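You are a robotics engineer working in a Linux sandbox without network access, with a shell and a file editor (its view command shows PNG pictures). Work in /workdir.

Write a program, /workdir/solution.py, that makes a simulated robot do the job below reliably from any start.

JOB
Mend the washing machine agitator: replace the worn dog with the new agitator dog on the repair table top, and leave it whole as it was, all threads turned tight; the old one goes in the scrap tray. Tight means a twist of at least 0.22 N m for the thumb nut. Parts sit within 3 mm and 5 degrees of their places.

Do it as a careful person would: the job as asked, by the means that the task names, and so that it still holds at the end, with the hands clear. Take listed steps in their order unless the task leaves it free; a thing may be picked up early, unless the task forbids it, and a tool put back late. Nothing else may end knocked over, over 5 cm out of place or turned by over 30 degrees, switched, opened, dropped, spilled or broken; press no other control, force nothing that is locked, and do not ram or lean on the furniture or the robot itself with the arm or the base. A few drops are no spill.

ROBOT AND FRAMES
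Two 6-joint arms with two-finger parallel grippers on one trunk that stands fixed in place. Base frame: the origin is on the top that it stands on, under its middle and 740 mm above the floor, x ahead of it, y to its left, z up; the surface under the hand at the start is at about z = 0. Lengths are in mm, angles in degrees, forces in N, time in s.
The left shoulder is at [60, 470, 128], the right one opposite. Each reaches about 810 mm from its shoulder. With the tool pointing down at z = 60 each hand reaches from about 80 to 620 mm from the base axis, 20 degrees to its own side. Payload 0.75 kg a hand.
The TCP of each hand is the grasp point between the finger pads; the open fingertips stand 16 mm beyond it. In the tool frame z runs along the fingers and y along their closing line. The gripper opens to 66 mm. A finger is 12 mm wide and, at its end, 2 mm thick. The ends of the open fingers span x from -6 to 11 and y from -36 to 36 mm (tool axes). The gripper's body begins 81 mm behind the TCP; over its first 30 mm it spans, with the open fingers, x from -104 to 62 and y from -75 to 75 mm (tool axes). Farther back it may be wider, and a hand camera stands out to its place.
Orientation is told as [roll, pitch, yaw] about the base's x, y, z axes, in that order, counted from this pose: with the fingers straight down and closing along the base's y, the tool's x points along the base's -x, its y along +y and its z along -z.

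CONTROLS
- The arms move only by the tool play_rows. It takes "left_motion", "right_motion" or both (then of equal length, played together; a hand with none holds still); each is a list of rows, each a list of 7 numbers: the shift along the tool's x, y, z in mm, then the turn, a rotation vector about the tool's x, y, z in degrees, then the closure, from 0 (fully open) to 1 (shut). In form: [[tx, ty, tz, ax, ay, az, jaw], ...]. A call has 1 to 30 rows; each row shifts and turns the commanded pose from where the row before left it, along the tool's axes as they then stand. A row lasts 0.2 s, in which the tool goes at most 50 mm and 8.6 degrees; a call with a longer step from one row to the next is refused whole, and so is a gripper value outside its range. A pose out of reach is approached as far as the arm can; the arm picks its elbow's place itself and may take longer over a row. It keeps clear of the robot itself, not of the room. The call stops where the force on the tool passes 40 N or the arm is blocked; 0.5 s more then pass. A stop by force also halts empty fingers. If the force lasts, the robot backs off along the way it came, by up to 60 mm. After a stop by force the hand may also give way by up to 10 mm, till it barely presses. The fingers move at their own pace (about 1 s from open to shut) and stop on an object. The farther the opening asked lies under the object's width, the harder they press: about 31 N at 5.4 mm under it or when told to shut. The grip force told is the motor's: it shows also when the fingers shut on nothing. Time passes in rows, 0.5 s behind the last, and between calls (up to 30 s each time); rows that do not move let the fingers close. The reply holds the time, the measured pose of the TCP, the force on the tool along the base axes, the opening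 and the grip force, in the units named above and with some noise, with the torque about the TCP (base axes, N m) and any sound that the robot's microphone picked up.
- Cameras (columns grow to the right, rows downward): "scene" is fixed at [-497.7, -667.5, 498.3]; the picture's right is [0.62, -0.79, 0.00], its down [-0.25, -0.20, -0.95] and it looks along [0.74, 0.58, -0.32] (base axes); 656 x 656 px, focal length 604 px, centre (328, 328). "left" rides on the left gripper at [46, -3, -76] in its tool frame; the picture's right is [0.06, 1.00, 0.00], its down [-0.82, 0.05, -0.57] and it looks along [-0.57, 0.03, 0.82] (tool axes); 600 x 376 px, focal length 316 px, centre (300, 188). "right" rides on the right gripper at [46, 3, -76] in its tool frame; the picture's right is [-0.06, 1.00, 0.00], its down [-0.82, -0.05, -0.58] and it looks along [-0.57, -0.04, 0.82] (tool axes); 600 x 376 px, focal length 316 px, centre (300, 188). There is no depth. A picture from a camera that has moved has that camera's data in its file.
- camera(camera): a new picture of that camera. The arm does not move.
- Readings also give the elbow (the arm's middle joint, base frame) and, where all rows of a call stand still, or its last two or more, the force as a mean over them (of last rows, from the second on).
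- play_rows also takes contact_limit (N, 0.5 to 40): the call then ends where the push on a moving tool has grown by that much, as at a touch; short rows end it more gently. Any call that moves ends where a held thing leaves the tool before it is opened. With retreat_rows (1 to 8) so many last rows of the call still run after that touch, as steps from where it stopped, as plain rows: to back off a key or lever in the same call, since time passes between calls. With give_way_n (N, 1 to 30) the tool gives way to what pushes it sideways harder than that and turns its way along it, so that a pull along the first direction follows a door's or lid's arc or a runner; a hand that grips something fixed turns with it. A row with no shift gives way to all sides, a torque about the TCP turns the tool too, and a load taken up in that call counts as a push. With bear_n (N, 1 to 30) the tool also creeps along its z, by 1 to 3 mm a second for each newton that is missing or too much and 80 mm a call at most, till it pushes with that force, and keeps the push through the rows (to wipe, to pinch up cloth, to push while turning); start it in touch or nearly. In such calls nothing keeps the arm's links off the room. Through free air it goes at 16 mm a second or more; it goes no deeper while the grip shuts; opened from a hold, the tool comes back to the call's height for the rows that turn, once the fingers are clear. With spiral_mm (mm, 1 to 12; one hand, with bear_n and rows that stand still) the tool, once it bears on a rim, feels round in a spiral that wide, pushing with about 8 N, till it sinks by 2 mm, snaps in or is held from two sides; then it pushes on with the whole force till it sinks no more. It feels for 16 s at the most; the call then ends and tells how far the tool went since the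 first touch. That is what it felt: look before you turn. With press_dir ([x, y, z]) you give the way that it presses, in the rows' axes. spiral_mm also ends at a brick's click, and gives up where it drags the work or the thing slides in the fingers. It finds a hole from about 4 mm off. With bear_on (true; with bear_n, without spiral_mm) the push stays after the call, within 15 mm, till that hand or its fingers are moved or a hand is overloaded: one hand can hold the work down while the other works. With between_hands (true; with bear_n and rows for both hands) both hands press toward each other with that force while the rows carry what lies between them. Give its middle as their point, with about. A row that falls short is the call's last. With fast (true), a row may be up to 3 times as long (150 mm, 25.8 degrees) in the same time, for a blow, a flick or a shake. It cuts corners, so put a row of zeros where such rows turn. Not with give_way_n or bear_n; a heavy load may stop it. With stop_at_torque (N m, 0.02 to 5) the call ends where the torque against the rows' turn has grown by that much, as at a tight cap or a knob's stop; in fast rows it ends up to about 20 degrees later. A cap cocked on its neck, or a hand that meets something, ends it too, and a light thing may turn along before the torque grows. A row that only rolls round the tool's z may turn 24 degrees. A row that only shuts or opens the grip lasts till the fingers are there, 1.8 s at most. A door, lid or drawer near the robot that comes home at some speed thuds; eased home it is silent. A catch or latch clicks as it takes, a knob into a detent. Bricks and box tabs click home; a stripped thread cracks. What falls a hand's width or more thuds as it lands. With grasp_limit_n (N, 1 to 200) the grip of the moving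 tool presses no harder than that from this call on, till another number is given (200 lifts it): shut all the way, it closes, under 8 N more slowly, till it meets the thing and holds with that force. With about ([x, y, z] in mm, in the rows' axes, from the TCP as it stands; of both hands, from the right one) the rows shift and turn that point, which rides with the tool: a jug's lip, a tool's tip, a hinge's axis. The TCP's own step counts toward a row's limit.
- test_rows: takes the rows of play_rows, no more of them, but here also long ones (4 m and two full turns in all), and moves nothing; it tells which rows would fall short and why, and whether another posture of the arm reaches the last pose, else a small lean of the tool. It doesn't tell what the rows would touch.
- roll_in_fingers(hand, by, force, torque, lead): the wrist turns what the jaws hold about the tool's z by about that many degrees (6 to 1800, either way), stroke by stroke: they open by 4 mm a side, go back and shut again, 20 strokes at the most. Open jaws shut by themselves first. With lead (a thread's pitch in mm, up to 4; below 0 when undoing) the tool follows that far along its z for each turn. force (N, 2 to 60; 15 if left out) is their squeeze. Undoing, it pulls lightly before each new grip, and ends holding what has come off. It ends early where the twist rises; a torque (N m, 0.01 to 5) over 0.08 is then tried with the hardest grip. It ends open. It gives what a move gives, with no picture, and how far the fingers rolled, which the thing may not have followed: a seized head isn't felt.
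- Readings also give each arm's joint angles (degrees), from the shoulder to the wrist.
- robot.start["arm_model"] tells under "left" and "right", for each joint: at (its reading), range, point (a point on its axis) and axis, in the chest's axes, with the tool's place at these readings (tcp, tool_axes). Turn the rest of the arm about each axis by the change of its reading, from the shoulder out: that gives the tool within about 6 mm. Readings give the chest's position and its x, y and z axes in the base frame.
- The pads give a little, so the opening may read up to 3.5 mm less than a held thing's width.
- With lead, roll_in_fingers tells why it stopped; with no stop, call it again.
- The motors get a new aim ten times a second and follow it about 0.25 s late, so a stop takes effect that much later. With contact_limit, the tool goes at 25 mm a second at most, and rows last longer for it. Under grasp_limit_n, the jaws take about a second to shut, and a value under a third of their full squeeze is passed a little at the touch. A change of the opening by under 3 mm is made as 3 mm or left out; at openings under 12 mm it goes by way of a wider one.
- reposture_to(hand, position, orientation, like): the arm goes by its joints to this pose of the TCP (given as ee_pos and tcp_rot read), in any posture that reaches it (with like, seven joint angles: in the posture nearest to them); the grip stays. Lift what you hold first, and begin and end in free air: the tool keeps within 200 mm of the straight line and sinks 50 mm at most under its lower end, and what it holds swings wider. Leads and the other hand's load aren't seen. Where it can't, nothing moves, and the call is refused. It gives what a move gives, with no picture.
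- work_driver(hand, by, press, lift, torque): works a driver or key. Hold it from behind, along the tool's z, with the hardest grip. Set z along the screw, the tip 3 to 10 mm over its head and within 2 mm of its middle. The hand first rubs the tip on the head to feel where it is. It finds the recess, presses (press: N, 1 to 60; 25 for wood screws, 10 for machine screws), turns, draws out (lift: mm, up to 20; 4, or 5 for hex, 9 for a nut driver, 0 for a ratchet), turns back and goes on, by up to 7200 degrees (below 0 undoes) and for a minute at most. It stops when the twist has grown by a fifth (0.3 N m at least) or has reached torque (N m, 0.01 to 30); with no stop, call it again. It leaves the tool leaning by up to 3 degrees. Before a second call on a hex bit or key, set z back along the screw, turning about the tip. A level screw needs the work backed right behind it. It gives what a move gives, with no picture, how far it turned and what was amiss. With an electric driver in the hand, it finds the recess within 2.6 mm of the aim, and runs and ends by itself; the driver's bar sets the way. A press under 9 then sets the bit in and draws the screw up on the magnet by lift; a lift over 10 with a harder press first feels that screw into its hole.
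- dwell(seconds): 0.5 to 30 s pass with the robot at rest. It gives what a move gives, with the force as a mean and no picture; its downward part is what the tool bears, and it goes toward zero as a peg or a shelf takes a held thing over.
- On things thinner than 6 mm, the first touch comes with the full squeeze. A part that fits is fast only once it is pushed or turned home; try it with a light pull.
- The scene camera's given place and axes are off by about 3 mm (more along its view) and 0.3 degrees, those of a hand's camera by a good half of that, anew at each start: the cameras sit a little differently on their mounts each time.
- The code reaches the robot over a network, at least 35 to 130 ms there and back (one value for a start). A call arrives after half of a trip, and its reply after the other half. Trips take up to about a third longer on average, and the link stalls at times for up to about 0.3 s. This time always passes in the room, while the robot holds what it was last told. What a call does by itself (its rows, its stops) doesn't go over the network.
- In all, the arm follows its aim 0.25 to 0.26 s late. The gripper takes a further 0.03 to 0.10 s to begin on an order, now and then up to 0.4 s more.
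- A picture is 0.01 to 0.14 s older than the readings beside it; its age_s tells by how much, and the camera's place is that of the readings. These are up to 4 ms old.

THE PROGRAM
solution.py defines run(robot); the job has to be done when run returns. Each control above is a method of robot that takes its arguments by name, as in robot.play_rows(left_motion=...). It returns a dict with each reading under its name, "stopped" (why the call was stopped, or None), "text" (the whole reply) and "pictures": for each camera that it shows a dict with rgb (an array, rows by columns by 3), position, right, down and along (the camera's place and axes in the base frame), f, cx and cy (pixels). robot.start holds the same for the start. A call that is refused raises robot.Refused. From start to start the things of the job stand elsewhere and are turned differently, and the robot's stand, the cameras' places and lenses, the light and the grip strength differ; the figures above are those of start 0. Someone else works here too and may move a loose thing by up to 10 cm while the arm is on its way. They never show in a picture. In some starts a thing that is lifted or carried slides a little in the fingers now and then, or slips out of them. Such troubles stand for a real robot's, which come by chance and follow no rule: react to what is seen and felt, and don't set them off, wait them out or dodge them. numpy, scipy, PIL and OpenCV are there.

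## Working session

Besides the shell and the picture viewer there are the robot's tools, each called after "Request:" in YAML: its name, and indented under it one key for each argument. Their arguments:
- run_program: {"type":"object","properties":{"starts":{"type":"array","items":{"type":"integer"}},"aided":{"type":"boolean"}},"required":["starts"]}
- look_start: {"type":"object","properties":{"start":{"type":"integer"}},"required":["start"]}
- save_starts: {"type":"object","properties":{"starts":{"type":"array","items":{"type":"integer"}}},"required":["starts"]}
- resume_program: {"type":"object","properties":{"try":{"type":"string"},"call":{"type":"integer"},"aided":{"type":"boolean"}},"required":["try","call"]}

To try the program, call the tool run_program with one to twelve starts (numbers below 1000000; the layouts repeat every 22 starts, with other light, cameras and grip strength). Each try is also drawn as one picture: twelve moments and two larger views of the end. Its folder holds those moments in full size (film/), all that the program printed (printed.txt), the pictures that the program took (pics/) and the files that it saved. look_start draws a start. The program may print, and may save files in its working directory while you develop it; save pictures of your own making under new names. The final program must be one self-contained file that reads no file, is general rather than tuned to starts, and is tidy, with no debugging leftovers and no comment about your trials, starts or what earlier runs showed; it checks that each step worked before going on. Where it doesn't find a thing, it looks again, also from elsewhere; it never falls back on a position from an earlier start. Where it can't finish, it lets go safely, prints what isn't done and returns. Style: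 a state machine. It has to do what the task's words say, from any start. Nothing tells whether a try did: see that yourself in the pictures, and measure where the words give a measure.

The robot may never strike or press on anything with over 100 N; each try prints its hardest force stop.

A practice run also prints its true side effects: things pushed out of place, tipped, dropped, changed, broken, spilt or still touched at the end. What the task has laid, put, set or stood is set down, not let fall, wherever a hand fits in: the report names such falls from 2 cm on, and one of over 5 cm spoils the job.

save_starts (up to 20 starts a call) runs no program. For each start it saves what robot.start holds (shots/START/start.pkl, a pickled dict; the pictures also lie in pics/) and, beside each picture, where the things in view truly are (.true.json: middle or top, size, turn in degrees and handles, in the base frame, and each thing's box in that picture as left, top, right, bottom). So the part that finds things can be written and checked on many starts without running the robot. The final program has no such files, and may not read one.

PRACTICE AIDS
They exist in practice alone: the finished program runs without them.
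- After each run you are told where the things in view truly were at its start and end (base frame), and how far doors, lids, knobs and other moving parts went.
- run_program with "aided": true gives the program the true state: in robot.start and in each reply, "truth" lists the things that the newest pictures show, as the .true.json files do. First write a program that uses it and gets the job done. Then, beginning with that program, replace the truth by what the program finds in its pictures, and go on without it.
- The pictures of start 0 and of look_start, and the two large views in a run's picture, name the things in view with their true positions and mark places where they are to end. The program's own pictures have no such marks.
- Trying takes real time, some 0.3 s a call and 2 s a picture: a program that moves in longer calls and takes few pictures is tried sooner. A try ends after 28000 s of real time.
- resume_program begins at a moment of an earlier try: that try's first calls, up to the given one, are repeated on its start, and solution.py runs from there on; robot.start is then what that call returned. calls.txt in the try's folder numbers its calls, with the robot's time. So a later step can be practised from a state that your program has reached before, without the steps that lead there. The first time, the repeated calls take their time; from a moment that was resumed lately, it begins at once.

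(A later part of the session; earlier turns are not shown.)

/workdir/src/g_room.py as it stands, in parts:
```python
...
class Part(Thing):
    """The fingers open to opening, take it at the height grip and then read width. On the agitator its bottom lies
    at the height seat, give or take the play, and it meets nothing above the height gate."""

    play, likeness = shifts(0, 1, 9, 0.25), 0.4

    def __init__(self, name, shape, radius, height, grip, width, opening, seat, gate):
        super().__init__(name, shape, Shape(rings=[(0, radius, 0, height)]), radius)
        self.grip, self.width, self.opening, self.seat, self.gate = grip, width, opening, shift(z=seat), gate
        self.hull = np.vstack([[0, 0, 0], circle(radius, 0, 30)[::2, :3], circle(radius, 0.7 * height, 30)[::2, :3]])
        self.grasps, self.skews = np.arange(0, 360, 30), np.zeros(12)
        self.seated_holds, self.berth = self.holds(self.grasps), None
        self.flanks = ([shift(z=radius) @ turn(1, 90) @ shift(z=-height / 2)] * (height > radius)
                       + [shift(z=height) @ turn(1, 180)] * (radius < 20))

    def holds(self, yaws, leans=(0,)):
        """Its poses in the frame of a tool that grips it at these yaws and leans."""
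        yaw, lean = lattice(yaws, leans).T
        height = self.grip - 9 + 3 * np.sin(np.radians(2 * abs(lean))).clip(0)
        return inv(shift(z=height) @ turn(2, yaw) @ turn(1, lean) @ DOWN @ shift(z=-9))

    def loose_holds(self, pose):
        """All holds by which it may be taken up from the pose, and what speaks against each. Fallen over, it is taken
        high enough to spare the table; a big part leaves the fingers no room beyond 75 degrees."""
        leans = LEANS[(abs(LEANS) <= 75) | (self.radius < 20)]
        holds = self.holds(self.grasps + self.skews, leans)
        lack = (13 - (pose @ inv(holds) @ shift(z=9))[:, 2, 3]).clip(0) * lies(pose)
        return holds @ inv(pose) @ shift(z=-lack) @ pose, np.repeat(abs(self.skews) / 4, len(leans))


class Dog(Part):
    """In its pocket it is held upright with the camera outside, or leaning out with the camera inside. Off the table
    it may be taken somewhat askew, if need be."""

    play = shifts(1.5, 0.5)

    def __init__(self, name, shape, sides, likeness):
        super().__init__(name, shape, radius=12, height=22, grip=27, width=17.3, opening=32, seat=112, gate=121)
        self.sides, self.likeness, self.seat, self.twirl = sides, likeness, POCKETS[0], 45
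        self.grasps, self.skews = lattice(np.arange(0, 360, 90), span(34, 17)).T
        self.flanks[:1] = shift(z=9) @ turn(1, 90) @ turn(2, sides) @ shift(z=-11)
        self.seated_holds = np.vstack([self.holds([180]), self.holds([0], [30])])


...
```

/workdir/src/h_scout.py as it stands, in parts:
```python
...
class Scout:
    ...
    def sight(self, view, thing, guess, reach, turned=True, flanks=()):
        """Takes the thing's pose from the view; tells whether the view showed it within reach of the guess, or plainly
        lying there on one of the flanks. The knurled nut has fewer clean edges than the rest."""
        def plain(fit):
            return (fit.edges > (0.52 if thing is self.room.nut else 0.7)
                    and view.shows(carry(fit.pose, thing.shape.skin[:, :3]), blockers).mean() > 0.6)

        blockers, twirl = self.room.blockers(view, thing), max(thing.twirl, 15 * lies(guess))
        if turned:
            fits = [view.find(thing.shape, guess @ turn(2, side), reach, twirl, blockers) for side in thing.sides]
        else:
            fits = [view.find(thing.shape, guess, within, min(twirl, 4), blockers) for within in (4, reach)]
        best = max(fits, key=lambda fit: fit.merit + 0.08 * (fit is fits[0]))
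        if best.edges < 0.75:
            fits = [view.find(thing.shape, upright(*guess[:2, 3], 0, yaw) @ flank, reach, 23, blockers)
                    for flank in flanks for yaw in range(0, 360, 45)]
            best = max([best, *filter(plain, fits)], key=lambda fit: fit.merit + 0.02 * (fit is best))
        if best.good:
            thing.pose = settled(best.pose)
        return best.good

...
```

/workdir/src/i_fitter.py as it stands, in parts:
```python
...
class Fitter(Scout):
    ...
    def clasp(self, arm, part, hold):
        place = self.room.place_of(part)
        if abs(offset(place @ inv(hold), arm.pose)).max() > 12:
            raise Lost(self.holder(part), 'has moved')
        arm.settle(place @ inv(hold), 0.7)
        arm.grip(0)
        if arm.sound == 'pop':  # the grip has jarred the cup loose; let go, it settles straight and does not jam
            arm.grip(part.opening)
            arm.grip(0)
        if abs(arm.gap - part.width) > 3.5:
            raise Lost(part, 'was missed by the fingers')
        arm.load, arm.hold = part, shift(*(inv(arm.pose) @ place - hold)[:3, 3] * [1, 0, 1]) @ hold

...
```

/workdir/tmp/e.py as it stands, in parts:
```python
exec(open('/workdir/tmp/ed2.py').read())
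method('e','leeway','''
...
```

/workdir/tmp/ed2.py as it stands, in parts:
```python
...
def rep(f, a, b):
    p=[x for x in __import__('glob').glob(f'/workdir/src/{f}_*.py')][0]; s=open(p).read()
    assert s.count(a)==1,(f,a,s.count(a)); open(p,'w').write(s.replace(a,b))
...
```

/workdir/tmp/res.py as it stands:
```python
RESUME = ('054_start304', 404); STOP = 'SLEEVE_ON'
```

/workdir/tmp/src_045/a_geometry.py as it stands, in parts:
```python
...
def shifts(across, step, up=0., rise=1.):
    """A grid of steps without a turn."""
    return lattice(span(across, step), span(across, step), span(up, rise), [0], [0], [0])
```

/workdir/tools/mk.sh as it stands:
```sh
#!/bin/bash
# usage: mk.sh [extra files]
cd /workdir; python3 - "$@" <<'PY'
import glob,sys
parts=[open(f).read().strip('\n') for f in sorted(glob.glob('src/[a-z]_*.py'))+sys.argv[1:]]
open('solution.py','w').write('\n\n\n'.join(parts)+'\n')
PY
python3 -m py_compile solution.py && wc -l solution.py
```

```bash
cd /workdir && cat src/j_job.py; cat tools/hooks.py; cat tmp/k8.py; cat tmp/ld.py; cat tmp/ed2.py; cat tmp/l.sh; ls runs/060_start304; tail -30 runs/060_start304/out.txt
```

```text
# ---------------------------------------------------------------- the job

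class State(enum.Enum):
    CALIBRATE = 'find the agitator'
    SURVEY = 'find the other things on the table'
    CUP_OFF = 'take off the cup'
    SLIDE_OUT = 'slide the agitator to where a hand can work on it'
    NUT_OFF = 'unscrew the nut'
    RETAINER_OFF = 'take off the retainer'
    SLEEVE_OFF = 'take off the sleeve'
    DOG_OUT = 'put the worn dog in the scrap tray'
    DOG_IN = 'set in the new dog'
    SLEEVE_ON = 'put on the sleeve'
    RETAINER_ON = 'put on the retainer'
    NUT_ON = 'screw the nut tight'
    CUP_ON = 'press on the cup'
    SLIDE_BACK = 'slide the agitator back'
    DONE = 'take the hands clear'


class Job(Fitter):
    """The state machine. After a mishap the things are found again, and the same state is entered afresh."""

    def __init__(self, robot):
        super().__init__(robot)
        self.state, self.views, self.doubtful = State.CALIBRATE, [], []
        self.worker = self.home = self.workplace = None
        room = self.room
        self.machine = {  # state: what it does, and the next state
            State.CALIBRATE: (self.calibrate, State.SURVEY),
            State.SURVEY: (self.survey, State.CUP_OFF),
            State.CUP_OFF: (lambda: self.take_off(room.cup), State.SLIDE_OUT),
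            State.SLIDE_OUT: (self.slide_out, State.NUT_OFF),
            State.NUT_OFF: (self.unscrew, State.RETAINER_OFF),
            State.RETAINER_OFF: (lambda: self.take_off(room.retainer), State.SLEEVE_OFF),
            State.SLEEVE_OFF: (lambda: self.take_off(room.sleeve), State.DOG_OUT),
            State.DOG_OUT: (self.scrap_dog, State.DOG_IN),
            State.DOG_IN: (lambda: self.put_on(room.new_dog), State.SLEEVE_ON),
            State.SLEEVE_ON: (lambda: self.put_on(room.sleeve), State.RETAINER_ON),
            State.RETAINER_ON: (lambda: self.put_on(room.retainer), State.NUT_ON),
            State.NUT_ON: (self.screw_on, State.CUP_ON),
            State.CUP_ON: (self.press_on, State.SLIDE_BACK),
            State.SLIDE_BACK: (lambda: self.slide(room.cup, self.home), State.DONE)}

    def run(self):
        mishaps = collections.Counter()
        while self.state is not State.DONE and mishaps[self.state] < 6:
            action, following = self.machine[self.state]
            try:
                if self.doubtful:
                    self.recover()
                action()
                self.state = following
            except (Failure, self.arms[0].robot.Refused) as trouble:
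                print(f'While trying to {self.state.value}: {trouble}.')
                mishaps[self.state] += 1
                missed = trouble.thing if isinstance(trouble, Lost) else self.agitator
                for thing in (*(arm.load for arm in self.arms), missed):
                    if self.worker and thing and thing not in self.doubtful:
                        self.doubtful.append(thing)
        self.withdraw()
        undone = [state.value for state in list(State)[list(State).index(self.state):-1]]
        print('Not done: ' + '; '.join(undone) + '.' if undone else 'The agitator is mended.')

    def withdraw(self):
        for step, arm in itertools.product((self.free, self.rest), self.arms):
            with contextlib.suppress(Failure, arm.robot.Refused):
                step(arm)

    def recover(self):
        """Frees the hands, and finds again each thing whose place is in doubt."""
        for arm in self.arms:
            self.free(arm)
        while self.doubtful:
            thing = self.doubtful[-1]
            near = isinstance(thing, Part) and apart(self.room.place_of(thing), self.agitator.pose) < 45
            if not (near and self.mounted(thing)):
                self.locate(thing)
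                if thing is not self.room.worn_dog:
                    self.stand_up(thing)
            self.doubtful.pop()

    def calibrate(self):
        views = [view for arm in self.arms for view in self.sweep(arm)]
        self.guess(self.agitator, CUP.at(self.room.cup.seat), views)
        self.calibration.stands.append(self.agitator.pose)
        self.learn(views)
        for view in views:
            view.place()
        self.room.note_table(views)
        self.guess(self.room.leaflet, LEAFLET, views)
        for arm in self.arms[::-1]:
            views += self.circle_agitator(arm, 4, 320)
        for view in views:
            view.place()
        self.views, self.home = views, self.agitator.pose

    def survey(self):
        room = self.room
        for thing in (room.leaflet, room.tray, room.new_dog):
            self.views += self.locate(thing, self.views)
        room.note_clutter(self.views)
        self.worker, self.workplace = room.workplace(self.arms)
        self.views.clear()

    def take_off(self, part):
        """A part that has fallen on the way is also brought to its berth, or as near as a hand can."""
        def plan():
            return self.room.plan(self.arms, part, *self.room.parking(part, part.berth, 400))

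        def astray():
            with contextlib.suppress(Blocked):
                return apart(plan().goal, part.pose) > 60

        if part in self.agitator.parts or self.room.in_lane(part, part.pose) or astray():
            self.put_aside(self.take(part, plan))

    def slide_out(self):
        """The hand that is to work there is calibrated once more, in the postures of that work."""
        arm, nut, home = self.worker, self.room.nut, self.calibration.stands[0]
        self.slide(nut, self.workplace)
        self.calibration.stands.append(upright(*self.agitator.pose[:2, 3]))
        arm.grip(WIDEST)
        self.circle_agitator(arm, 2, 260)
        for roll in (-140, -50, 50, 140):
            self.travel(arm, shift(z=90) @ self.agitator.pose @ nut.seat @ inv(self.nut_hold(arm, roll).hold))
            self.learn([arm.look()])
        self.home = shift(*offset(self.calibration.stands[0], home)[:2]) @ self.home

    def unscrew(self):
        """Near the thread's end, a light pull after each stroke tells whether the nut has come off."""
        arm, nut = self.worker, self.room.nut
        if nut not in self.agitator.parts:
            self.take_off(nut)
            return
        self.approach(nut, lambda: self.nut_hold(arm, 150))
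        for stroke in range(14):
            self.turn_nut(arm, -150 - arm.joints[5], 0 if stroke else 4)
            if (nut.seat[2, 3] > NUT_LOOSE - 0.3 or stroke > 7) and self.lift(arm):
                self.put_aside(arm)
                return
            self.regrip_nut(arm, 150)
        raise Failure('the nut does not come off')

    def face_pocket(self):
        """Turns the model of the carrier till its first pocket is the one that holds no new dog. The round parts are
        to come back as they stood."""
        arm, room, agitator = self.worker, self.room, self.agitator
        self.travel(arm, agitator.pose @ shift(z=NUT_DOWN + 60) @ inv(self.nut_hold(arm, 0).hold) @ shift(15))
        arm.grip(WIDEST)
        view = self.inspect(arm, agitator)
        yellow = [view.colour(NEW_DOG, pose[None], pose)[0] for pose in agitator.pose @ POCKETS]
        agitator.pose = agitator.pose @ turn(2, 90 * np.argmin(yellow))
        if min(yellow) > 0 or not self.sight(view, agitator, agitator.pose, 6, turned=False):
            raise Lost(agitator, 'does not show which dog is to be changed')
        for part in (room.sleeve, room.retainer, room.cup):
            part.seat = upright(0, 0, part.seat[2, 3], -yaw_of(agitator.pose))

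    def scrap_dog(self):
        room, dog = self.room, self.room.worn_dog
        if dog in self.agitator.parts:
            self.face_pocket()
        while room.support(dog) is not room.tray:
            arm = self.fetch(dog, room.scrap, room.tray)
            above = shift(z=[55, 25, 0]) @ room.hover(room.plan([arm], dog, *room.scrap(), room.tray).goal, arm.hold)
            self.travel(arm, above[np.argmax(arm.leeway(arm.solve(above)) > 0)])
            self.inspect(arm, room.tray)
            self.set_down(arm, room.plan([arm], dog, *room.scrap(), room.tray).goal)

    def bring(self, part):
        """Measures the agitator while the hand is empty, then fetches the part."""
        arm = self.worker
        tool = self.agitator.pose @ part.seat @ inv(self.room.seating(arm, part).hold)
        self.travel(arm, shift(z=245 - tool[2, 3]) @ tool)
        self.inspect(arm, self.agitator)
        return self.fetch(part, lambda: ((self.agitator.pose @ part.seat)[None], 0), self.agitator)

    def check_seat(self, arm, part, within):
        height = self.gauge(self.inspect(arm, self.agitator), part)
        if height is None or height > within:
            raise Lost(part, 'is not on its seat')

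    def put_on(self, part):
        if part not in self.agitator.parts:
            if isinstance(part, Dog):
                self.face_pocket()
            arm = self.bring(part)
            self.insert(arm, part, 2.7)
            self.release(arm)
            self.check_seat(arm, part, 3)

    def screw_on(self):
        """When the nut is down the twist rises; the hand then bears on it, so that the base stays, and turns on."""
        arm, nut = self.worker, self.room.nut
        if nut in self.agitator.parts:
            self.approach(nut, lambda: self.nut_hold(arm, 0))
        else:
            nut.seat = shift(z=NUT_LOOSE)
            nut.seat = shift(z=NUT_LOOSE + self.insert(self.bring(nut), nut, 9))
        for _ in range(16):
            stopped = self.turn_nut(arm, 112 - arm.joints[5], 1.2, step=12, stop_at_torque=0.15)
            if stopped and nut.seat[2, 3] < NUT_DOWN + 2 and self.tighten_nut(arm):
                nut.seat = shift(z=NUT_DOWN)
                self.release(arm)
                return
            self.regrip_nut(arm, -160)
        raise Failure('the nut does not get tight')

    def press_on(self):
        cup = self.room.cup
        if cup in self.agitator.parts:
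            arm = self.approach(cup, lambda: self.room.seating(self.worker, cup))
        else:
            arm = self.bring(cup)
            self.insert(arm, cup, 9)
        self.press_cup(arm)
        self.release(arm)
        self.check_seat(arm, cup, 3 if arm.sound == 'snap' else 0.8)


def run(robot):
    Job(robot).run()
import resource, pickle, time, os, traceback, sys
np.set_printoptions(precision=2, suppress=True, linewidth=200)
_S = dict(calls=0, t=0., truth={}, pics=0, depth=0, t0=time.time(), views=[], fit=None)
_out = open('out.txt', 'w'); os.makedirs('fits', exist_ok=True)
NAMES = {'agitator': 'agitator base', 'new dog': 'agitator dog', 'cup': 'softener cup', 'nut': 'thumb nut', 'retainer': 'retainer plate', 'sleeve': 'auger sleeve', 'scrap tray': 'scrap tray', 'leaflet': 'leaflet'}
def log(*a): print(f"[{_S['calls']} t{_S['t']:.0f} r{time.time()-_S['t0']:.0f}]" + ' ' * _S['depth'], *a, file=_out, flush=True)
def P(p): return 'None' if p is None else f"({p[0,3]:.1f},{p[1,3]:.1f},{p[2,3]:.1f}|{yaw_of(p):.1f},{min(tilt_of(p),180-tilt_of(p)):.1f})"
def true_of(name):
    for k, o in _S['truth'].items():
        if 'centre' in o and (k == NAMES.get(name) or (name == 'worn dog' and 'worn' in k)): return f"T({o['centre'][0]:.0f},{o['centre'][1]:.0f},{o['foot_top_z'][0]:.0f}|{o['yaw']:.0f},{o['tilt']})"
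    return ''
class Proxy:
    def __init__(s, r): s.r, s.start, s.Refused = r, r.start, r.Refused
    def __getattr__(s, n):
        def f(**k):
            r = getattr(s.r, n)(**k); _S['calls'] += 1; _S['t'] = r.get('t', _S['t'])
            if n == 'camera': _S['truth'] = {o['name']: o for o in r.get('truth') or []}; _S['pic'] = r['pictures'][k['camera']]
            for line in r['text'].split('\n'):
                if 'heard' in line or 'stopped' in line or 'reach' in line: log('>>', line[:200])
            return r
        return f
def wrap(cls, name, after=None):
    f = getattr(cls, name)
    def g(self, *a, **k):
        d = ' '.join(getattr(x, 'name', None) or getattr(x, 'side', None) or (P(x) if np.shape(x) == (4, 4) else f'{x:.1f}' if isinstance(x, (int, float)) else '') for x in a if not isinstance(x, (list, tuple)))
        if not after: log(name, d)
        _S['depth'] += 1
        try: r = f(self, *a, **k)
        finally: _S['depth'] -= 1
        if after: log(name, d, '->', after(self, r, *a))
        return r
    setattr(cls, name, g)
def overlay(tag):
    if not _S['fit']: return ''
    v, shape, fit, blockers = _S['fit']; _S['fit'] = None; n = f"{v.number:03d}_{tag.replace(' ', '')}"
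    im = cv2.resize(v.rgb, None, fx=2, fy=2, interpolation=cv2.INTER_CUBIC)
    if fit.pose is not None:
        for p in v.pixels(v.edges(shape, fit.pose, blockers)[0], fit.pose): cv2.circle(im, tuple(int(x) for x in np.round(((p + .5) * 2 - .5) * 16)), 12, (255, 0, 255), -1, cv2.LINE_AA, 4)
    im = np.ascontiguousarray(im[::-1, ::-1, ::-1]); cv2.putText(im, n, (6, 30), 0, 1, (0, 255, 0), 2); cv2.imwrite(f'fits/{n}.jpg', im)
    return f'#{v.number} e{fit.edges:.2f} c{fit.colour:.2f} all{_S.pop("all", "")}'
_refine = View.refine
def refine(self, shape, pose, expected, slack, blockers=(), *a, **k):
    fit = _refine(self, shape, pose, expected, slack, blockers, *a, **k); b = _S['fit']
    _S.setdefault('all', []).append(round(float(fit.edges), 2))
    if not b or b[0] is not self or fit.edges + fit.colour / 4 > b[2].edges + b[2].colour / 4: _S['fit'] = (self, shape, fit, blockers)
    return fit
View.refine = refine
_look = Arm.look
def look(self):
    v = _look(self); v.number = len(_S['views']); pic = dict(_S['pic']); pic['rgb'] = cv2.imencode('.png', pic['rgb'])[1]
    _S['views'].append(dict(side=self.side, pic=pic, gap=self.gap, errors=self.errors.copy(), mount=self.mount, wood=self.wood, truth=_S['truth'], load=self.load and self.load.name, hold=self.hold, call=_S['calls'],
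                            things={t.name: t.pose for t in JOB.room.standing()}, parts={p.name: p.seat for p in JOB.agitator.parts}))
    return v
Arm.look = look
wrap(Scout, 'sight', lambda s, r, v, t, *a: f"{r} {P(t.pose)} {true_of(t.name)} {overlay(t.name)}")
wrap(Scout, 'gauge', lambda s, r, v, t: f"{r if r is None else round(r, 2)} seat {t.seat[2,3]:.1f} {true_of(t.name)} {overlay('gauge' + t.name)}")
_behold = Scout.behold
def behold(self, arm):
    before = arm.hold
    try: return _behold(self, arm)
    finally: log('behold', arm.load.name, 'change', offset(arm.hold, before), 'hold', arm.hold[:3, 3], P(arm.pose @ arm.hold), true_of(arm.load.name), overlay('held' + arm.load.name))
Scout.behold = behold
wrap(Calibration, 'add', lambda s, r, v, sh: f"{r} {v.arm.side} {P(s.stands[-1])} {true_of('agitator')} {overlay('cal')} " + (str(v.arm.errors[:9]) if r else ''))
wrap(Scout, 'fly', lambda s, r, a, g: f"miss {offset(a.pose, g)[:3]} q {a.joints.round()}")
wrap(Arm, 'lower', lambda s, r, *a: f"{r:.1f} at {P(s.pose)} F {s.lift}")
wrap(Arm, 'settle', lambda s, r, g, *a: f"{offset(s.pose, g)}")
wrap(Arm, 'grip', lambda s, r, *a: f"{s.gap} {P(s.pose)}")
wrap(Fitter, 'turn_nut', lambda s, r, a, *k: f"{r} j6 {a.joints[5]:.0f} tq {a.torque} F {a.lift} {P(a.pose)} seat {s.room.nut.seat[2,3]:.1f}")
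wrap(Fitter, 'press_cup', lambda s, r, a: f"F {a.lift} {P(a.pose @ a.hold)}")
wrap(Arm, 'pull', lambda s, r, *a: f"{r} F {s.lift} {P(s.pose)}")
wrap(Room, 'workplace', lambda s, r, *a: f"{r[0].side} {P(r[1])} " + ' '.join(p.name + P(p.berth) for p in s.agitator.parts))
for _n in ('calibrate', 'survey', 'slide_out', 'take_off', 'unscrew', 'scrap_dog', 'put_on', 'screw_on', 'press_on', 'recover', 'withdraw'): wrap(Job, _n)
for _n in ('slide', 'insert', 'set_down', 'approach', 'lift', 'release'): wrap(Fitter, _n)
wrap(Scout, 'locate'); wrap(Scout, 'mounted')
wrap(Fitter, 'tighten_nut', lambda s, r, a: f'{r} j6 {a.joints[5]:.0f} tq {a.torque} F {a.lift}')
_print = print
def print(*a, **k):
    if 'file' not in k: log('!!', *a)
    _print(*a, **k)
def things(job):
    r = job.room
    return {t.name: t for t in (r.agitator, r.tray, r.leaflet, r.cup, r.nut, r.retainer, r.sleeve, r.worn_dog, r.new_dog)}
def snapshot(job):
    d = dict(state=job.state.name, arms=[{k: (v and v.name if k == 'load' else v) for k, v in vars(a).items() if k != 'robot'} for a in job.arms],
             things={n: {k: v for k, v in vars(t).items() if k in ('pose', 'seat', 'berth')} for n, t in things(job).items()},
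             parts=[p.name for p in job.agitator.parts], clutter=job.room.clutter, stands=job.calibration.stands,
             sightings=[(s.arm.side, *s[1:]) for s in job.calibration.sightings], worker=job.worker and job.worker.side,
             home=job.home, workplace=job.workplace, lane=job.room.lane, wall=job.room.wall, table=job.room.table, start={k: {a: b for a, b in v.items() if a != 'rgb'} for k, v in _S['start'].items()})
    pickle.dump(d, open(f"snap_{_S['calls']}_{job.state.name}.pkl", 'wb'))
def restore(robot, run, call, lost=None):
    import glob
    d = pickle.load(open(glob.glob(f'/workdir/runs/{run}/snap_{call}_*.pkl')[0], 'rb'))
    robot.start = dict(robot.start, pictures=d['start']); job = Job(robot); T = things(job); A = {a.side: a for a in job.arms}
    for a, v in zip(job.arms, d['arms']): vars(a).update(v); a.load = T.get(v['load'])
    for n, v in d['things'].items(): vars(T[n]).update(v)
    job.agitator.parts[:] = [T[n] for n in d['parts']]; job.room.clutter = d['clutter']; job.calibration.stands = d['stands']
    job.calibration.sightings = [Sighting(A[s[0]], *s[1:]) for s in d['sightings']]
    job.worker, job.home, job.workplace, job.state = A.get(d['worker']), d['home'], d['workplace'], State[d['state']]; job.room.wall, job.room.table, job.room.lane = d['wall'], d['table'], d['lane']
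    _S['calls'] = call
    if lost:
        name, pose, _S['calls'] = lost; t = T[name]; t.pose = pose; job.doubtful = [t]
        if t in job.agitator.parts: job.agitator.parts.remove(t)
        for a in job.arms: a.note(robot.start); a.resume(); a.load = None; a.closure = float(np.clip(1 - a.gap / 66, 0, 1))
    return job
RESUME = None; STOP = None
class Halt(BaseException): pass
def run(robot):
    global JOB
    try:
        robot = Proxy(robot)
        JOB = restore(robot, *RESUME) if RESUME else Job(robot); _S['start'] = robot.start['pictures']
        def entered(action):
            def f():
                log('STATE', JOB.state.name, f'cpu {time.process_time():.0f}', 'mem', resource.getrusage(0).ru_maxrss // 1024); snapshot(JOB)
                if JOB.state.name == STOP: raise Halt
                action()
            return f
        JOB.machine = {k: (entered(a), n) for k, (a, n) in JOB.machine.items()}
        JOB.run()
    except Halt: pass
    except Exception: log(traceback.format_exc()); _print(traceback.format_exc()[-600:])
    finally: log('end', f'cpu {time.process_time():.0f}', 'mem', resource.getrusage(0).ru_maxrss // 1024); pickle.dump(_S['views'], open('views.pkl', 'wb'))
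exec(open('/workdir/tmp/ld.py').read())
run='054_start300'; R=Room(); sh=R.agitator.shape; ims=[]
for n in (0,1,3,4,5,16,17,18,19,20,21,22,23,24,25):
    v=view_of(run,n,25); C=Calibration([v.arm, FakeArm(dict(v.d,side='right'))]); C.stands=[upright(93,214)]
    fits=[]; ref=View.refine
    def rf(s,*a,**k): f=ref(s,*a,**k); fits.append(f); return f
    View.refine=rf; C.solve=lambda:None; ok=C.add(v,sh); View.refine=ref
    print(n,ok,len(v.edges(sh,C.stands[0])[0]),[(round(f.edges,2),round(float(f.colour),2),None if f.pose is None else f.pose[:3,3].round()) for f in fits])
print(v.arm.wood)
for n in (3,4,17):
    v=view_of(run,n,25); ims+=[v.rgb[::-1,::-1],np.dstack([(v.tone(t)*127+128) for t in (WOOD,PALE,BLUE)]).astype('uint8')[::-1,::-1]]
write('/workdir/tmp/m.png',grid(ims,2))
exec(open('/workdir/tools/dev.py').read())
class FakeArm(Arm):
    def __init__(s, d):
        s.side=d['side']; s.sign=1 if s.side=='left' else -1; s.shoulder=shift(60,470*s.sign,128)
        s.errors=d['errors']; s.mount=d['mount']; s.wood=d['wood']; s.gap=d['gap']; s.load=None; s.hold=d['hold']
_V={}
def views_of(run):
    if run not in _V: _V[run]=pickle.load(open(f'/workdir/runs/{run}/views.pkl','rb'))
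    return _V[run]
def view_of(run,n,like=None):
    V=views_of(run); d=dict(V[n])
    if like is not None:
        o=[x for x in V[:like+1 or None] if x['side']==d['side']][-1]; d['errors']=o['errors']; d['wood']=o['wood']
    pic=dict(d['pic']); pic['rgb']=cv2.imdecode(pic['rgb'],1)
    v=View(FakeArm(d),pic); v.d=d; v.number=n
    return v
import re
def rep(f, a, b):
    p=[x for x in __import__('glob').glob(f'/workdir/src/{f}_*.py')][0]; s=open(p).read()
    assert s.count(a)==1,(f,a,s.count(a)); open(p,'w').write(s.replace(a,b))
def method(f, name, text):
    p=[x for x in __import__('glob').glob(f'/workdir/src/{f}_*.py')][0]; s=open(p).read()
    m=re.search(rf'\n    def {name}\(.*?(?=\n\n    def |\n\n    @|\n\n\n|\n*\Z)',s,re.S); assert m,name
    open(p,'w').write(s[:m.start()]+('\n'+text.strip('\n') if text else '')+s[m.end()+(0 if text else 1):])
#!/bin/bash
# l.sh run pattern before after [filter]
grep -v "${5:-zzzz}" /workdir/runs/$1/out.txt | grep -m1 -B$3 -A$4 -- "$2" | sed -E 's/ t[0-9]+ r[0-9]+\]/]/; s/ +/ /g; s/,0\.0\)/)/g; s/all\[[0-9.]*\]//' | cut -c1-170
calls.txt
film
film.png
fits
out.txt
pics
printed.txt
snap_404_DOG_IN.pkl
snap_426_DOG_IN.pkl
snap_465_DOG_IN.pkl
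snap_490_DOG_IN.pkl
snap_518_DOG_IN.pkl
solution.py
views.pkl
[512 t827 r1156] recover 
[513 t828 r1157]  grip 66.0 -> 65.8 (257.9,470.2,361.3|-0.0,0.1)
[514 t829 r1158]  grip 43.9 -> 43.9 (17.1,-197.1,27.4|138.2,46.8)
[516 t832 r1162]  grip 66.0 -> 66.0 (16.9,-198.0,47.6|138.1,46.7)
[516 t832 r1162]  locate new dog
[517 t836 r1165]   fly right (124.6,-222.0,261.5|160.0,15.0) -> miss [-2.57 -0.1  -2.36] q [ 68. -18. 105.   8.  94. -97.]
[518 t836 r1167]   sight  new dog (-3.2,-177.7,-7.0|103.1,0.0) 18.0 1.0 -> True (9.3,-196.7,-7.0|100.2,0.0) T(19,-205,0|105,0) #27 e0.80 c0.09 all[0.8, 0.54, 0.61, 0.44]
[518 t836 r1167] STATE DOG_IN cpu 40 mem 194
[518 t836 r1167] put_on new dog
[519 t841 r1171]  fly right (212.5,-208.2,257.0|57.9,0.0) -> miss [-0.61  1.41 -2.7 ] q [63. -9. 96. -6. 92. -1.]
[520 t841 r1172]  grip 66.0 -> 66.0 (211.9,-206.7,254.3|58.8,1.0)
[521 t841 r1174]  sight  agitator (220.4,-195.5,1.0|-147.1,0.0) 14.0 1.0 -> True (220.8,-195.7,1.0|-146.8,0.0) T(225,-198,0|-56,0) #28 e0.69 c0.60 all[0.69]
[521 t841 r1174]  sight  agitator (220.8,-195.7,1.0|-146.8,0.0) 6.0 -> True (220.8,-195.7,1.0|-146.8,0.0) T(225,-198,0|-56,0) #28 e0.69 c0.61 all[0.69, 0.69]
[522 t845 r1177]  fly right (197.9,-210.7,245.0|33.2,0.0) -> miss [-0.18  0.55 -0.53] q [ 66. -11. 100.  -7.  90.  27.]
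[523 t845 r1178]  sight  agitator (220.8,-195.7,1.0|-146.8,0.0) 14.0 1.0 -> True (220.8,-195.6,1.1|-147.1,0.0) T(225,-198,0|-56,0) #29 e0.69 c0.62 all[0.69]
[523 t845 r1178]  approach new dog 
[524 t847 r1180]   grip 32.0 -> 31.9 (197.6,-210.0,244.5|33.8,0.5)
[526 t855 r1188]   fly right (13.9,-201.5,55.2|134.2,47.0) -> miss [-0.21 -1.91 -1.18] q [  75.  -12.  157.   71.   38. -129.]
[527 t855 r1190]   sight  new dog (9.3,-196.7,-7.0|100.2,0.0) 14.0 1.0 -> True (6.8,-185.3,-9.9|122.0,0.0) T(19,-205,0|105,0) #30 e0.58 c0.75 all[0.58, 0.58, 0.49, 0.61]
[528 t857 r1192]   grip 32.0 -> 31.9 (13.7,-202.9,54.2|133.5,46.7)
[529 t858 r1193]   fly right (11.8,-189.7,52.2|139.0,47.0) -> miss [ 1.89 -0.91 -0.41] q [  75.   -7.  153.   69.   41. -131.]
[530 t858 r1195]   sight  new dog (6.8,-185.3,-9.9|122.0,0.0) 14.0 1.0 -> True (0.8,-175.5,-10.2|39.0,0.0) T(19,-205,0|105,0) #31 e0.47 c0.86 all[0.36, 0.64, 0.37, 0.47]
[530 t858 r1196] !! While trying to set in the new dog: no hand can bring the new dog to its place.
[530 t858 r1196] withdraw 
[531 t861 r1202]  grip 66.0 -> 65.8 (257.9,470.2,361.3|-0.0,0.1)
[532 t862 r1203]  grip 43.9 -> 43.9 (13.5,-190.9,51.8|138.4,46.5)
[533 t863 r1204]  grip 66.0 -> 66.0 (13.2,-189.8,52.7|138.4,47.0)
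[535 t872 r1214]  fly right (260.0,-470.0,360.0|-0.0,0.0) -> miss [-1.14 -1.7  -0.89] q [  3. -23.  88.  -6. 114.  -3.]
[535 t872 r1214] !! Not done: set in the new dog; put on the sleeve; put on the retainer; screw the nut tight; press on the cup; slide the agitator back.
[535 t872 r1214] end cpu 45 mem 198
```

```bash
cd /workdir && tools/mk.sh tools/hooks.py tmp/res.py && diff runs/060_start304/solution.py solution.py; grep -n "sight  new dog" runs/054_start304/out.txt | head -5 | cut -c1-200; for r in runs/*start18 runs/*start106; do echo $r; grep "sight  new dog" $r/out.txt 2>/dev/null | head -3 | cut -c1-200; tail -1 $r/printed.txt; done
```

```text
1976 solution.py
342c342
<     YELLOW: lambda warm, red, light: ramp(warm - 2.5 * red, 0.25, 0.5) * ramp(warm, 0.1, 0.3),
---
>     YELLOW: lambda warm, red, light: ramp(warm - 2.5 * red, 0.2, 0.38) * ramp(warm, 0.05, 0.22),
355c355,356
<         self.inside = np.pad(np.ones(np.subtract(self.rgb.shape[:2], 8), np.float32), 4)
---
>         burnt = cv2.erode(cv2.blur(self.rgb.min(2), (3, 3)), np.ones((3, 3))) > 244  # such white shows nothing
>         self.inside = np.pad(np.float32(~burnt[4:-4, 4:-4]), 4)
1308c1309
<             fits = [view.find(thing.shape, guess, within, min(twirl, 4), blockers) for within in (reach, 4)]
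---
>             fits = [view.find(thing.shape, guess, within, min(twirl, 4), blockers) for within in (4, reach)]
1330,1331c1331
<         if lies(origin):
<             origin = upright(*carry(origin, middle[None])[0, :2])
---
>         origin = upright(*carry(origin, middle[None])[0, :2], 0, yaw_of(origin))
63:[53 t139 r206]   sight  new dog (20.0,-200.0,0.0|-0.0,0.0) 18.0 1.0 -> True (14.3,-194.2,-0.1|30.1,0.0) T(19,-205,0|105,0) #22 e0.44 c0.58 all[0.45, 0.44, 0.43, 0.43]
284:[397 t640 r1358]   sight  new dog (14.3,-194.2,-0.1|30.1,0.0) 14.0 1.0 -> True (11.9,-189.6,0.5|106.4,0.0) T(19,-205,0|105,0) #73 e0.74 c0.54 all[0.38, 0.74, 0.44, 0.57]
runs/015_start18
runs/023_start18
runs/030_start18
[53 t130 r224]   sight  new dog (20.0,-200.0,0.0|-0.0,0.0) 18.0 -> True (12.9,-193.0,0.3|16.6,0.0) T(19,-205,0|105,0) #22 e0.52 c0.60 all[0.52, 0.49, 0.55, 0.52]
[427 t707 r1472]   sight  new dog (12.9,-193.0,0.3|16.6,0.0) 14.0 -> True (9.4,-194.6,-0.4|105.3,0.0) T(19,-205,0|105,0) #83 e0.80 c0.69 all[0.56, 0.8, 0.61, 0.54]
[430 t710 r1477]   sight  new dog (9.4,-194.6,-0.4|105.3,0.0) 14.0 -> True (11.1,-194.1,0.4|100.8,0.0) T(19,-205,0|105,0) #84 e0.61 c0.67 all[0.61, 0.58, 0.61, 0.55]
Not done: set in the new dog; put on the sleeve; put on the retainer; screw the nut tight; press on the cup; slide the agitator back.
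runs/033_start18
[53 t132 r254]   sight  new dog (20.0,-200.0,0.0|-0.0,0.0) 18.0 -> True (14.3,-193.5,0.1|45.7,0.0) T(19,-205,0|105,0) #22 e0.57 c0.59 all[0.53, 0.57, 0.5, 0.53]
[449 t655 r1237]   sight  new dog (14.3,-193.5,0.1|45.7,0.0) 14.0 1.0 -> True (11.3,-188.0,1.5|106.3,0.0) T(19,-205,0|105,0) #85 e0.78 c0.51 all[0.56, 0.78, 0.49, 0.62]
Not done: set in the new dog; put on the sleeve; put on the retainer; screw the nut tight; press on the cup; slide the agitator back.
runs/034_start18
[53 t133 r223]   sight  new dog (20.0,-200.0,0.0|-0.0,0.0) 18.0 1.0 -> True (14.1,-193.3,-0.8|103.2,0.0) T(19,-205,0|105,0) #22 e0.92 c0.35 all[0.53, 0.92, 0.53, 0.53]
[392 t589 r1017]   sight  new dog (14.1,-193.3,-0.8|103.2,0.0) 14.0 1.0 -> True (11.4,-195.9,1.8|105.1,0.0) T(19,-205,0|105,0) #73 e0.89 c0.18 all[0.89, 0.63, 0.56, 0.38]
[398 t594 r1021]   sight  new dog (11.4,-195.9,1.8|105.1,0.0) 14.0 0.0 -> True (10.7,-195.3,1.4|103.9,0.0) T(19,-205,0|105,0) #74 e0.78 c0.45 all[0.78]
The agitator is mended.
runs/037_start106
[53 t131 r219]   sight  new dog (20.0,-200.0,0.0|-0.0,0.0) 18.0 1.0 -> True (13.8,-194.5,-0.2|30.6,0.0) T(19,-205,0|105,0) #22 e0.53 c0.50 all[0.53, 0.47, 0.53, 0.53]
[384 t589 r989]   sight  new dog (13.8,-194.5,-0.2|30.6,0.0) 14.0 1.0 -> True (9.6,-194.6,0.3|104.4,0.0) T(19,-205,0|105,0) #71 e0.80 c0.51 all[0.47, 0.8, 0.53, 0.51]
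[387 t592 r994]   sight  new dog (9.6,-194.6,0.3|104.4,0.0) 14.0 1.0 -> True (10.1,-194.9,0.4|105.8,0.0) T(19,-205,0|105,0) #72 e0.79 c0.43 all[0.79, 0.51, 0.54, 0.48]
The agitator is mended.
```

Request:
resume_program:
  try: "054_start304"
  call: 404
  aided: true

```text
start 304: the program ran to its end; ended at 924 s after 178 calls; force stops 0; side effects: none; picture: runs/061_start304/film.png
truly, at the start (base frame, mm): agitator base middle [211.0, -142.0, 105.0], turned -57.0 degrees; thrust ring middle [211.0, -142.0, 57.0], turned -57.0 degrees; agitator dog middle [19.0, -205.0, 11.0], turned 105.0 degrees; auger sleeve middle [211.0, -142.0, 108.0], turned -57.0 degrees; retainer plate middle [211.0, -142.0, 166.0], turned -57.0 degrees; softener cup middle [211.0, -142.0, 198.0], turned -57.0 degrees; scrap top [299.0, 141.0, 4.0], turned -84.0 degrees; leaflet middle [525.0, -411.0, 133.0], turned -87.0 degrees; washer parts box middle [530.0, 420.0, 40.0], turned -78.0 degrees
truly, at the end (base frame, mm): agitator base middle [225.0, -198.0, 105.0], turned -56.0 degrees; thrust ring middle [224.0, -198.0, 58.0], turned -55.0 degrees; dog carrier middle [225.0, -198.0, 113.0], turned -56.0 degrees; agitator dog middle [241.0, -221.0, 123.0], turned -56.0 degrees; agitator dog middle [248.0, -182.0, 123.0], turned 34.0 degrees; agitator dog middle [17.0, -207.0, 11.0], turned 106.0 degrees; auger sleeve middle [297.0, -425.0, 48.0], turned -114.0 degrees; retainer plate middle [250.0, -597.0, 10.0], turned -175.0 degrees; thumb nut middle [376.0, -598.0, 9.0], turned 179.0 degrees; softener cup middle [437.0, -94.0, 37.0], turned -57.0 degrees; worn dog middle [297.0, 142.0, 15.0], turned -144.0 degrees; scrap top [299.0, 141.0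, 4.0], turned -84.0 degrees; leaflet middle [525.0, -411.0, 133.0], turned -87.0 degrees; washer parts box middle [530.0, 420.0, 40.0], turned -78.0 degrees
While trying to set in the new dog: the new dog was missed by the fingers.
While trying to set in the new dog: the new dog was missed by the fingers.
While trying to set in the new dog: the new dog has moved.
While trying to set in the new dog: the new dog was missed by the fingers.
While trying to set in the new dog: the new dog was missed by the fingers.
While trying to set in the new dog: the new dog was missed by the fingers.
Not done: set in the new dog; put on the sleeve; put on the retainer; screw the nut tight; press on the cup; slide the agitator back.
```

```bash
cd /workdir && sed -E 's/ t[0-9]+ r[0-9]+\]/]/; s/ +/ /g; s/,0\.0\)/)/g' runs/061_start304/out.txt | grep -v "agitator" | cut -c1-170 | head -75; cat tmp/g.py
```

```text
[404] STATE DOG_IN cpu 0 mem 96
[404] put_on new dog
[405] fly right (212.2,-209.1,257.2|57.9) -> miss [0.56 0.17 0.37] q [ 63. -10. 96. -7. 92. -0.]
[406] grip 66.0 -> 66.0 (212.7,-208.8,257.4|58.3,0.1)
[408] fly right (198.1,-210.3,245.0|33.0) -> miss [ 0.4 0.3 -0.19] q [ 66. -11. 100. -7. 89. 27.]
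[409] approach new dog 
[410] grip 32.0 -> 31.9 (198.3,-209.8,244.9|33.3,0.2)
[412] fly right (17.0,-193.8,62.6|140.4,47.0) -> miss [ 1.19 -4.19 1.5 ] q [ 72. -10. 152. 63. 44. -127.]
[413] sight new dog (11.9,-189.6,0.5|106.4) 14.0 1.0 -> True (11.7,-190.4,0.7|103.5) T(19,-205,0|105,0) #2 e0.75 c0.44 all[0.75, 0.37, 0.61, 0.39]
[414] settle (16.6,-194.9,55.9|137.5,47.0) 1.5 3.0 -> [-0.06 -1.24 0.18 0.01 -0.15 -0.03]
[419] lower (16.6,-194.9,27.9|137.5,47.0) 7.0 -> 0.8 at (15.8,-196.7,28.7|137.9,46.8) F 2.6
[420] sight new dog (11.7,-190.4,0.7|103.5) 14.0 0.0 -> True (11.7,-189.0,1.6|105.2) T(19,-205,0|105,0) #3 e0.66 c0.55 all[0.66, 0.5]
[423] settle (16.7,-193.3,28.8|139.2,47.0) 0.7 -> [ 0.13 -0.67 -0.35 -0.44 -0.16 0. ]
[424] grip 0.0 -> 22.3 (16.8,-193.9,28.4|139.1,46.6)
[424] !! While trying to set in the new dog: the new dog was missed by the fingers.
[424] recover 
[425] grip 66.0 -> 65.8 (258.0,470.1,361.4|-0.0,0.1)
[426] grip 34.3 -> 34.4 (16.8,-194.4,28.2|139.2,46.5)
[428] grip 66.0 -> 66.0 (16.7,-194.2,61.2|139.2,46.5)
[428] locate new dog
[429] fly right (117.0,-275.0,268.6|140.0,15.0) -> miss [ 1.48 1.89 -1.37] q [ 62. -30. 113. 9. 94. -82.]
[430] sight new dog (11.8,-189.6,0.0|105.2) 18.0 1.0 -> True (12.8,-198.3,-0.3|106.2) T(19,-205,0|105,0) #4 e0.86 c0.23 all[0.86, 0.51, 0.64, 0.49]
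[430] STATE DOG_IN cpu 4 mem 173
[430] put_on new dog
[431] fly right (212.8,-208.1,257.1|58.0) -> miss [ 0.41 3.3 -2.12] q [63. -9. 96. -7. 91. -1.]
[432] grip 66.0 -> 66.0 (213.1,-204.9,255.0|59.0,0.4)
[434] fly right (197.9,-210.3,245.0|33.0) -> miss [ 0.07 0.92 -0.56] q [ 66. -11. 100. -7. 90. 27.]
[435] approach new dog 
[436] grip 32.0 -> 31.9 (198.4,-208.8,244.6|33.9,0.4)
[438] fly right (17.9,-202.5,61.8|140.2,47.0) -> miss [ 1.35 -2.14 0.98] q [ 71. -11. 153. 63. 44. -127.]
[439] sight new dog (12.8,-198.3,-0.3|106.2) 14.0 1.0 -> True (11.3,-190.5,0.5|103.6) T(19,-205,0|105,0) #7 e0.69 c0.55 all[0.69, 0.4, 0.49, 0.43]
[441] settle (16.2,-194.9,55.6|137.6,47.0) 1.5 3.0 -> [-0.94 0.22 0.61 -0.3 -0.06 -0.21]
[446] lower (16.2,-194.9,27.6|137.6,47.0) 7.0 -> 2.2 at (16.4,-196.8,29.8|137.3,46.8) F 2.5
[447] sight new dog (11.3,-190.5,0.5|103.6) 14.0 0.0 -> True (11.4,-189.8,1.4|104.9) T(19,-205,0|105,0) #8 e0.63 c0.48 all[0.63, 0.51]
[452] settle (16.4,-194.1,28.6|138.9,47.0) 0.7 -> [-0.46 -0.49 0.01 -0.37 0.28 0.11]
[453] grip 0.0 -> 22.3 (16.6,-193.9,28.3|138.5,47.0)
[453] !! While trying to set in the new dog: the new dog was missed by the fingers.
[453] recover 
[454] grip 66.0 -> 65.8 (258.1,470.1,361.4|-0.0,0.1)
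[455] grip 34.3 -> 34.4 (16.6,-194.2,28.3|138.7,47.0)
[457] grip 66.0 -> 66.0 (18.5,-193.3,57.3|138.6,46.6)
[457] locate new dog
[458] fly right (116.7,-275.8,268.6|140.0,15.0) -> miss [-1.04 6.42 -0.97] q [ 63. -30. 113. 9. 94. -81.]
[459] sight new dog (11.6,-190.4,0.0|104.9) 18.0 1.0 -> True (13.0,-199.5,-0.1|-76.2) T(19,-205,0|105,0) #9 e0.73 c0.29 all[0.44, 0.47, 0.73, 0.51, 0.46, 0.61, 0.6, 0.56,
[459] STATE DOG_IN cpu 12 mem 186
[459] put_on new dog
[460] fly right (212.6,-208.3,257.1|57.9) -> miss [ 0.11 -0.08 -1.44] q [ 63. -10. 96. -6. 92. -1.]
[461] grip 66.0 -> 66.0 (212.7,-208.3,255.7|58.7,0.8)
[463] fly right (197.7,-210.7,245.0|33.0) -> miss [ 0.22 0.34 -0.77] q [ 65. -11. 100. -7. 89. 26.]
[464] approach new dog 
[465] grip 32.0 -> 31.9 (197.7,-210.3,244.2|33.9,0.4)
[467] fly right (17.9,-204.0,62.0|137.8,47.0) -> miss [-2.93 -3.11 2.5 ] q [ 73. -13. 154. 64. 43. -126.]
[468] sight new dog (13.0,-199.5,-0.1|-76.2) 14.0 1.0 -> True (11.2,-190.1,0.2|105.1) T(19,-205,0|105,0) #12 e0.66 c0.55 all[0.53, 0.42, 0.66, 0.38]
[469] grip 32.0 -> 31.9 (15.2,-207.1,64.5|138.0,46.5)
[470] fly right (16.2,-194.4,62.3|139.1,47.0) -> miss [-0.36 -1.58 1.04] q [ 73. -10. 153. 65. 43. -127.]
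[471] sight new dog (11.2,-190.1,0.2|105.1) 14.0 1.0 -> True (12.1,-191.2,1.0|103.9) T(19,-205,0|105,0) #13 e0.76 c0.39 all[0.76, 0.36, 0.66, 0.42]
[472] settle (17.0,-195.6,56.1|137.9,47.0) 1.5 3.0 -> [ 1.44 -0. 0.8 -0.22 -0.08 -0.47]
[477] lower (17.0,-195.6,28.1|137.9,47.0) 7.0 -> 0.3 at (17.6,-195.7,28.4|137.7,46.7) F 2.0
[478] sight new dog (12.1,-191.2,1.0|103.9) 14.0 0.0 -> True (-3.1,-178.2,-7.0|110.2) T(19,-205,0|105,0) #14 e0.60 c0.85 all[0.59, 0.6]
[478] !! While trying to set in the new dog: the new dog has moved.
[478] recover 
[479] grip 66.0 -> 65.8 (258.1,470.1,361.4|-0.0,0.1)
[480] grip 43.9 -> 43.9 (18.0,-194.8,28.3|137.4,46.8)
[482] grip 66.0 -> 66.0 (18.6,-194.6,46.8|137.2,46.8)
[482] locate new dog
[483] fly right (124.9,-223.2,268.6|160.0,15.0) -> miss [-0.34 3.15 -2.88] q [ 67. -17. 103. 9. 95. -98.]
[484] sight new dog (-2.9,-178.8,0.0|110.2) 18.0 1.0 -> True (12.8,-198.2,-0.2|99.8) T(19,-205,0|105,0) #15 e0.78 c0.29 all[0.78, 0.52, 0.57, 0.61]
[484] STATE DOG_IN cpu 18 mem 196
[484] put_on new dog
[485] fly right (212.7,-208.4,257.1|58.0) -> miss [-1.48 1.54 -2.64] q [63. -9. 96. -6. 92. -1.]
[486] grip 66.0 -> 66.0 (211.3,-206.9,254.5|59.0,0.9)
[488] fly right (198.1,-210.4,245.0|33.1) -> miss [-1.09 1.03 -0.89] q [ 66. -11. 100. -7. 89. 27.]
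[489] approach new dog 
[490] grip 32.0 -> 31.9 (196.8,-209.3,244.1|33.7,0.3)
[492] fly right (17.4,-203.0,61.9|133.8,47.0) -> miss [ 3.34 1.08 -0.7 ] q [ 73. -13. 156. 69. 39. -126.]
import sys,cv2,numpy as np,glob
run=sys.argv[1]; cols=int(sys.argv[2]); sc=float(sys.argv[3])
ims=[]
for n in sys.argv[4:]:
    for f in sorted(glob.glob(f'/workdir/runs/{run}/fits/{n}*')): ims.append(cv2.resize(cv2.imread(f),None,fx=sc,fy=sc,interpolation=cv2.INTER_AREA))
while len(ims)%cols: ims.append(ims[0]*0)
cv2.imwrite('/workdir/tmp/m.png',np.vstack([np.hstack(ims[i:i+cols]) for i in range(0,len(ims),cols)]))
```

```bash
cd /workdir && python3 tmp/g.py 061_start304 2 0.6 002 003 004 014
```

```text
(no output)
```

View /workdir/tmp/m.png

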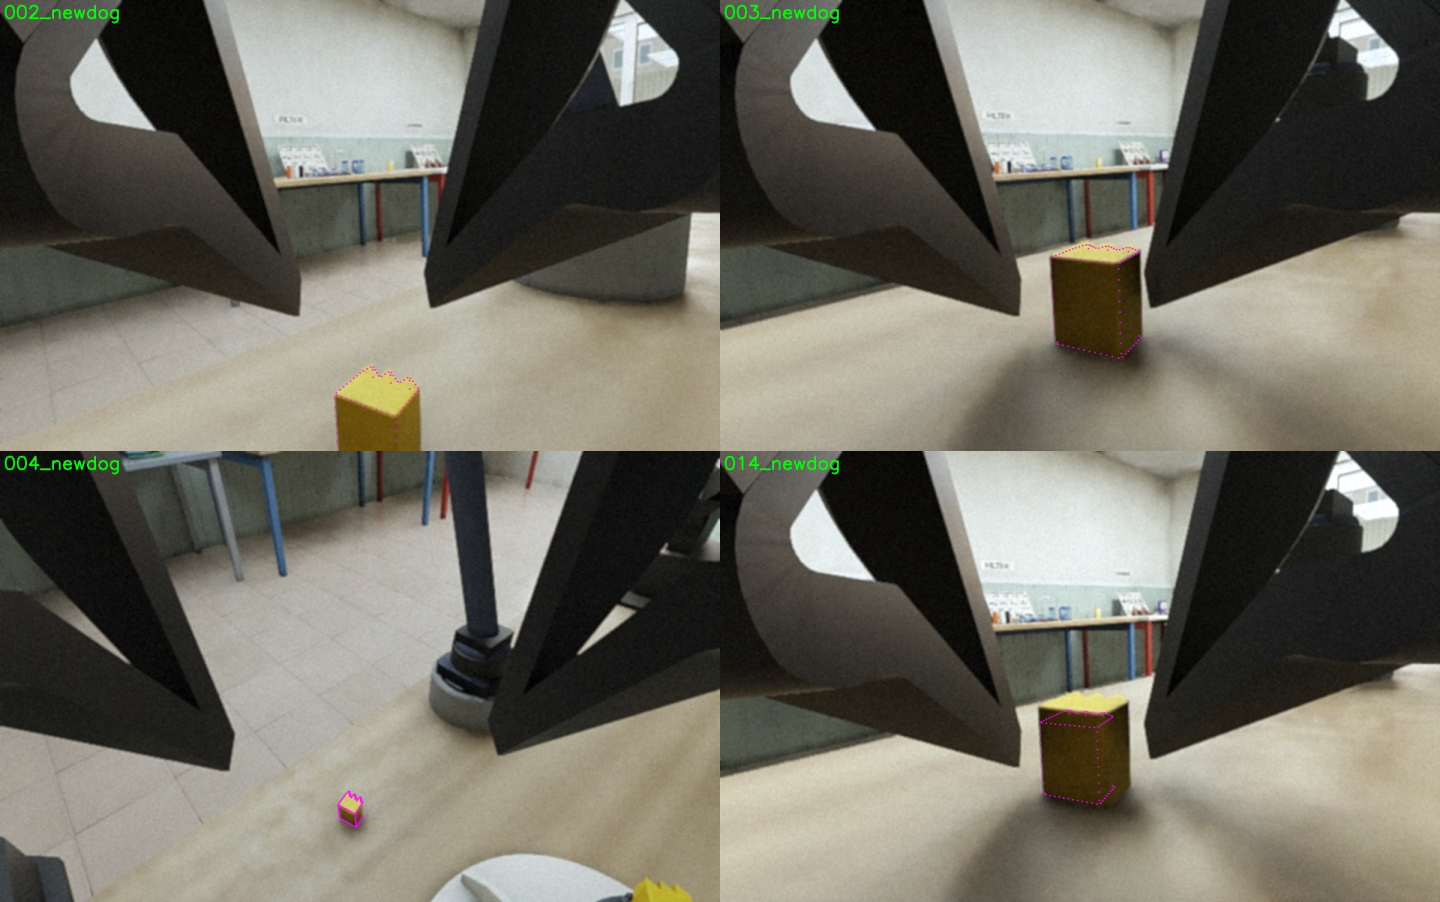

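```bash
cd /workdir && cat > tmp/e1.py <<'E'
exec(open('/workdir/tmp/ed2.py').read())
rep('g', "    play, likeness = shifts(0, 1, 9, 0.25), 0.4\n", "    play, likeness, excess = shifts(0, 1, 9, 0.25), 0.4, 3.5\n")
rep('g', '''    """The fingers open to opening, take it at the height grip and then read width. On the agitator its bottom lies
    at the height seat, give or take the play, and it meets nothing above the height gate."""''',
 '''    """The fingers open to opening, take it at the height grip and then read width, or up to excess more. On the
    agitator its bottom lies at the height seat, give or take the play, and it meets nothing above the height gate."""''')
rep('g', "    play = shifts(1.5, 0.5)\n", "    play, excess = shifts(1.5, 0.5), 8.\n")
rep('i', "if abs(arm.gap - part.width) > 3.5:", "if not -3.5 < arm.gap - part.width < part.excess:")
rep('h', "fit.merit + 0.08 * (fit is fits[0]))", "fit.merit + (0.08 if turned else 0.18) * (fit is fits[0]))")
E
python3 tmp/e1.py && tools/mk.sh tools/hooks.py tmp/res.py
```

```text
1976 solution.py
```

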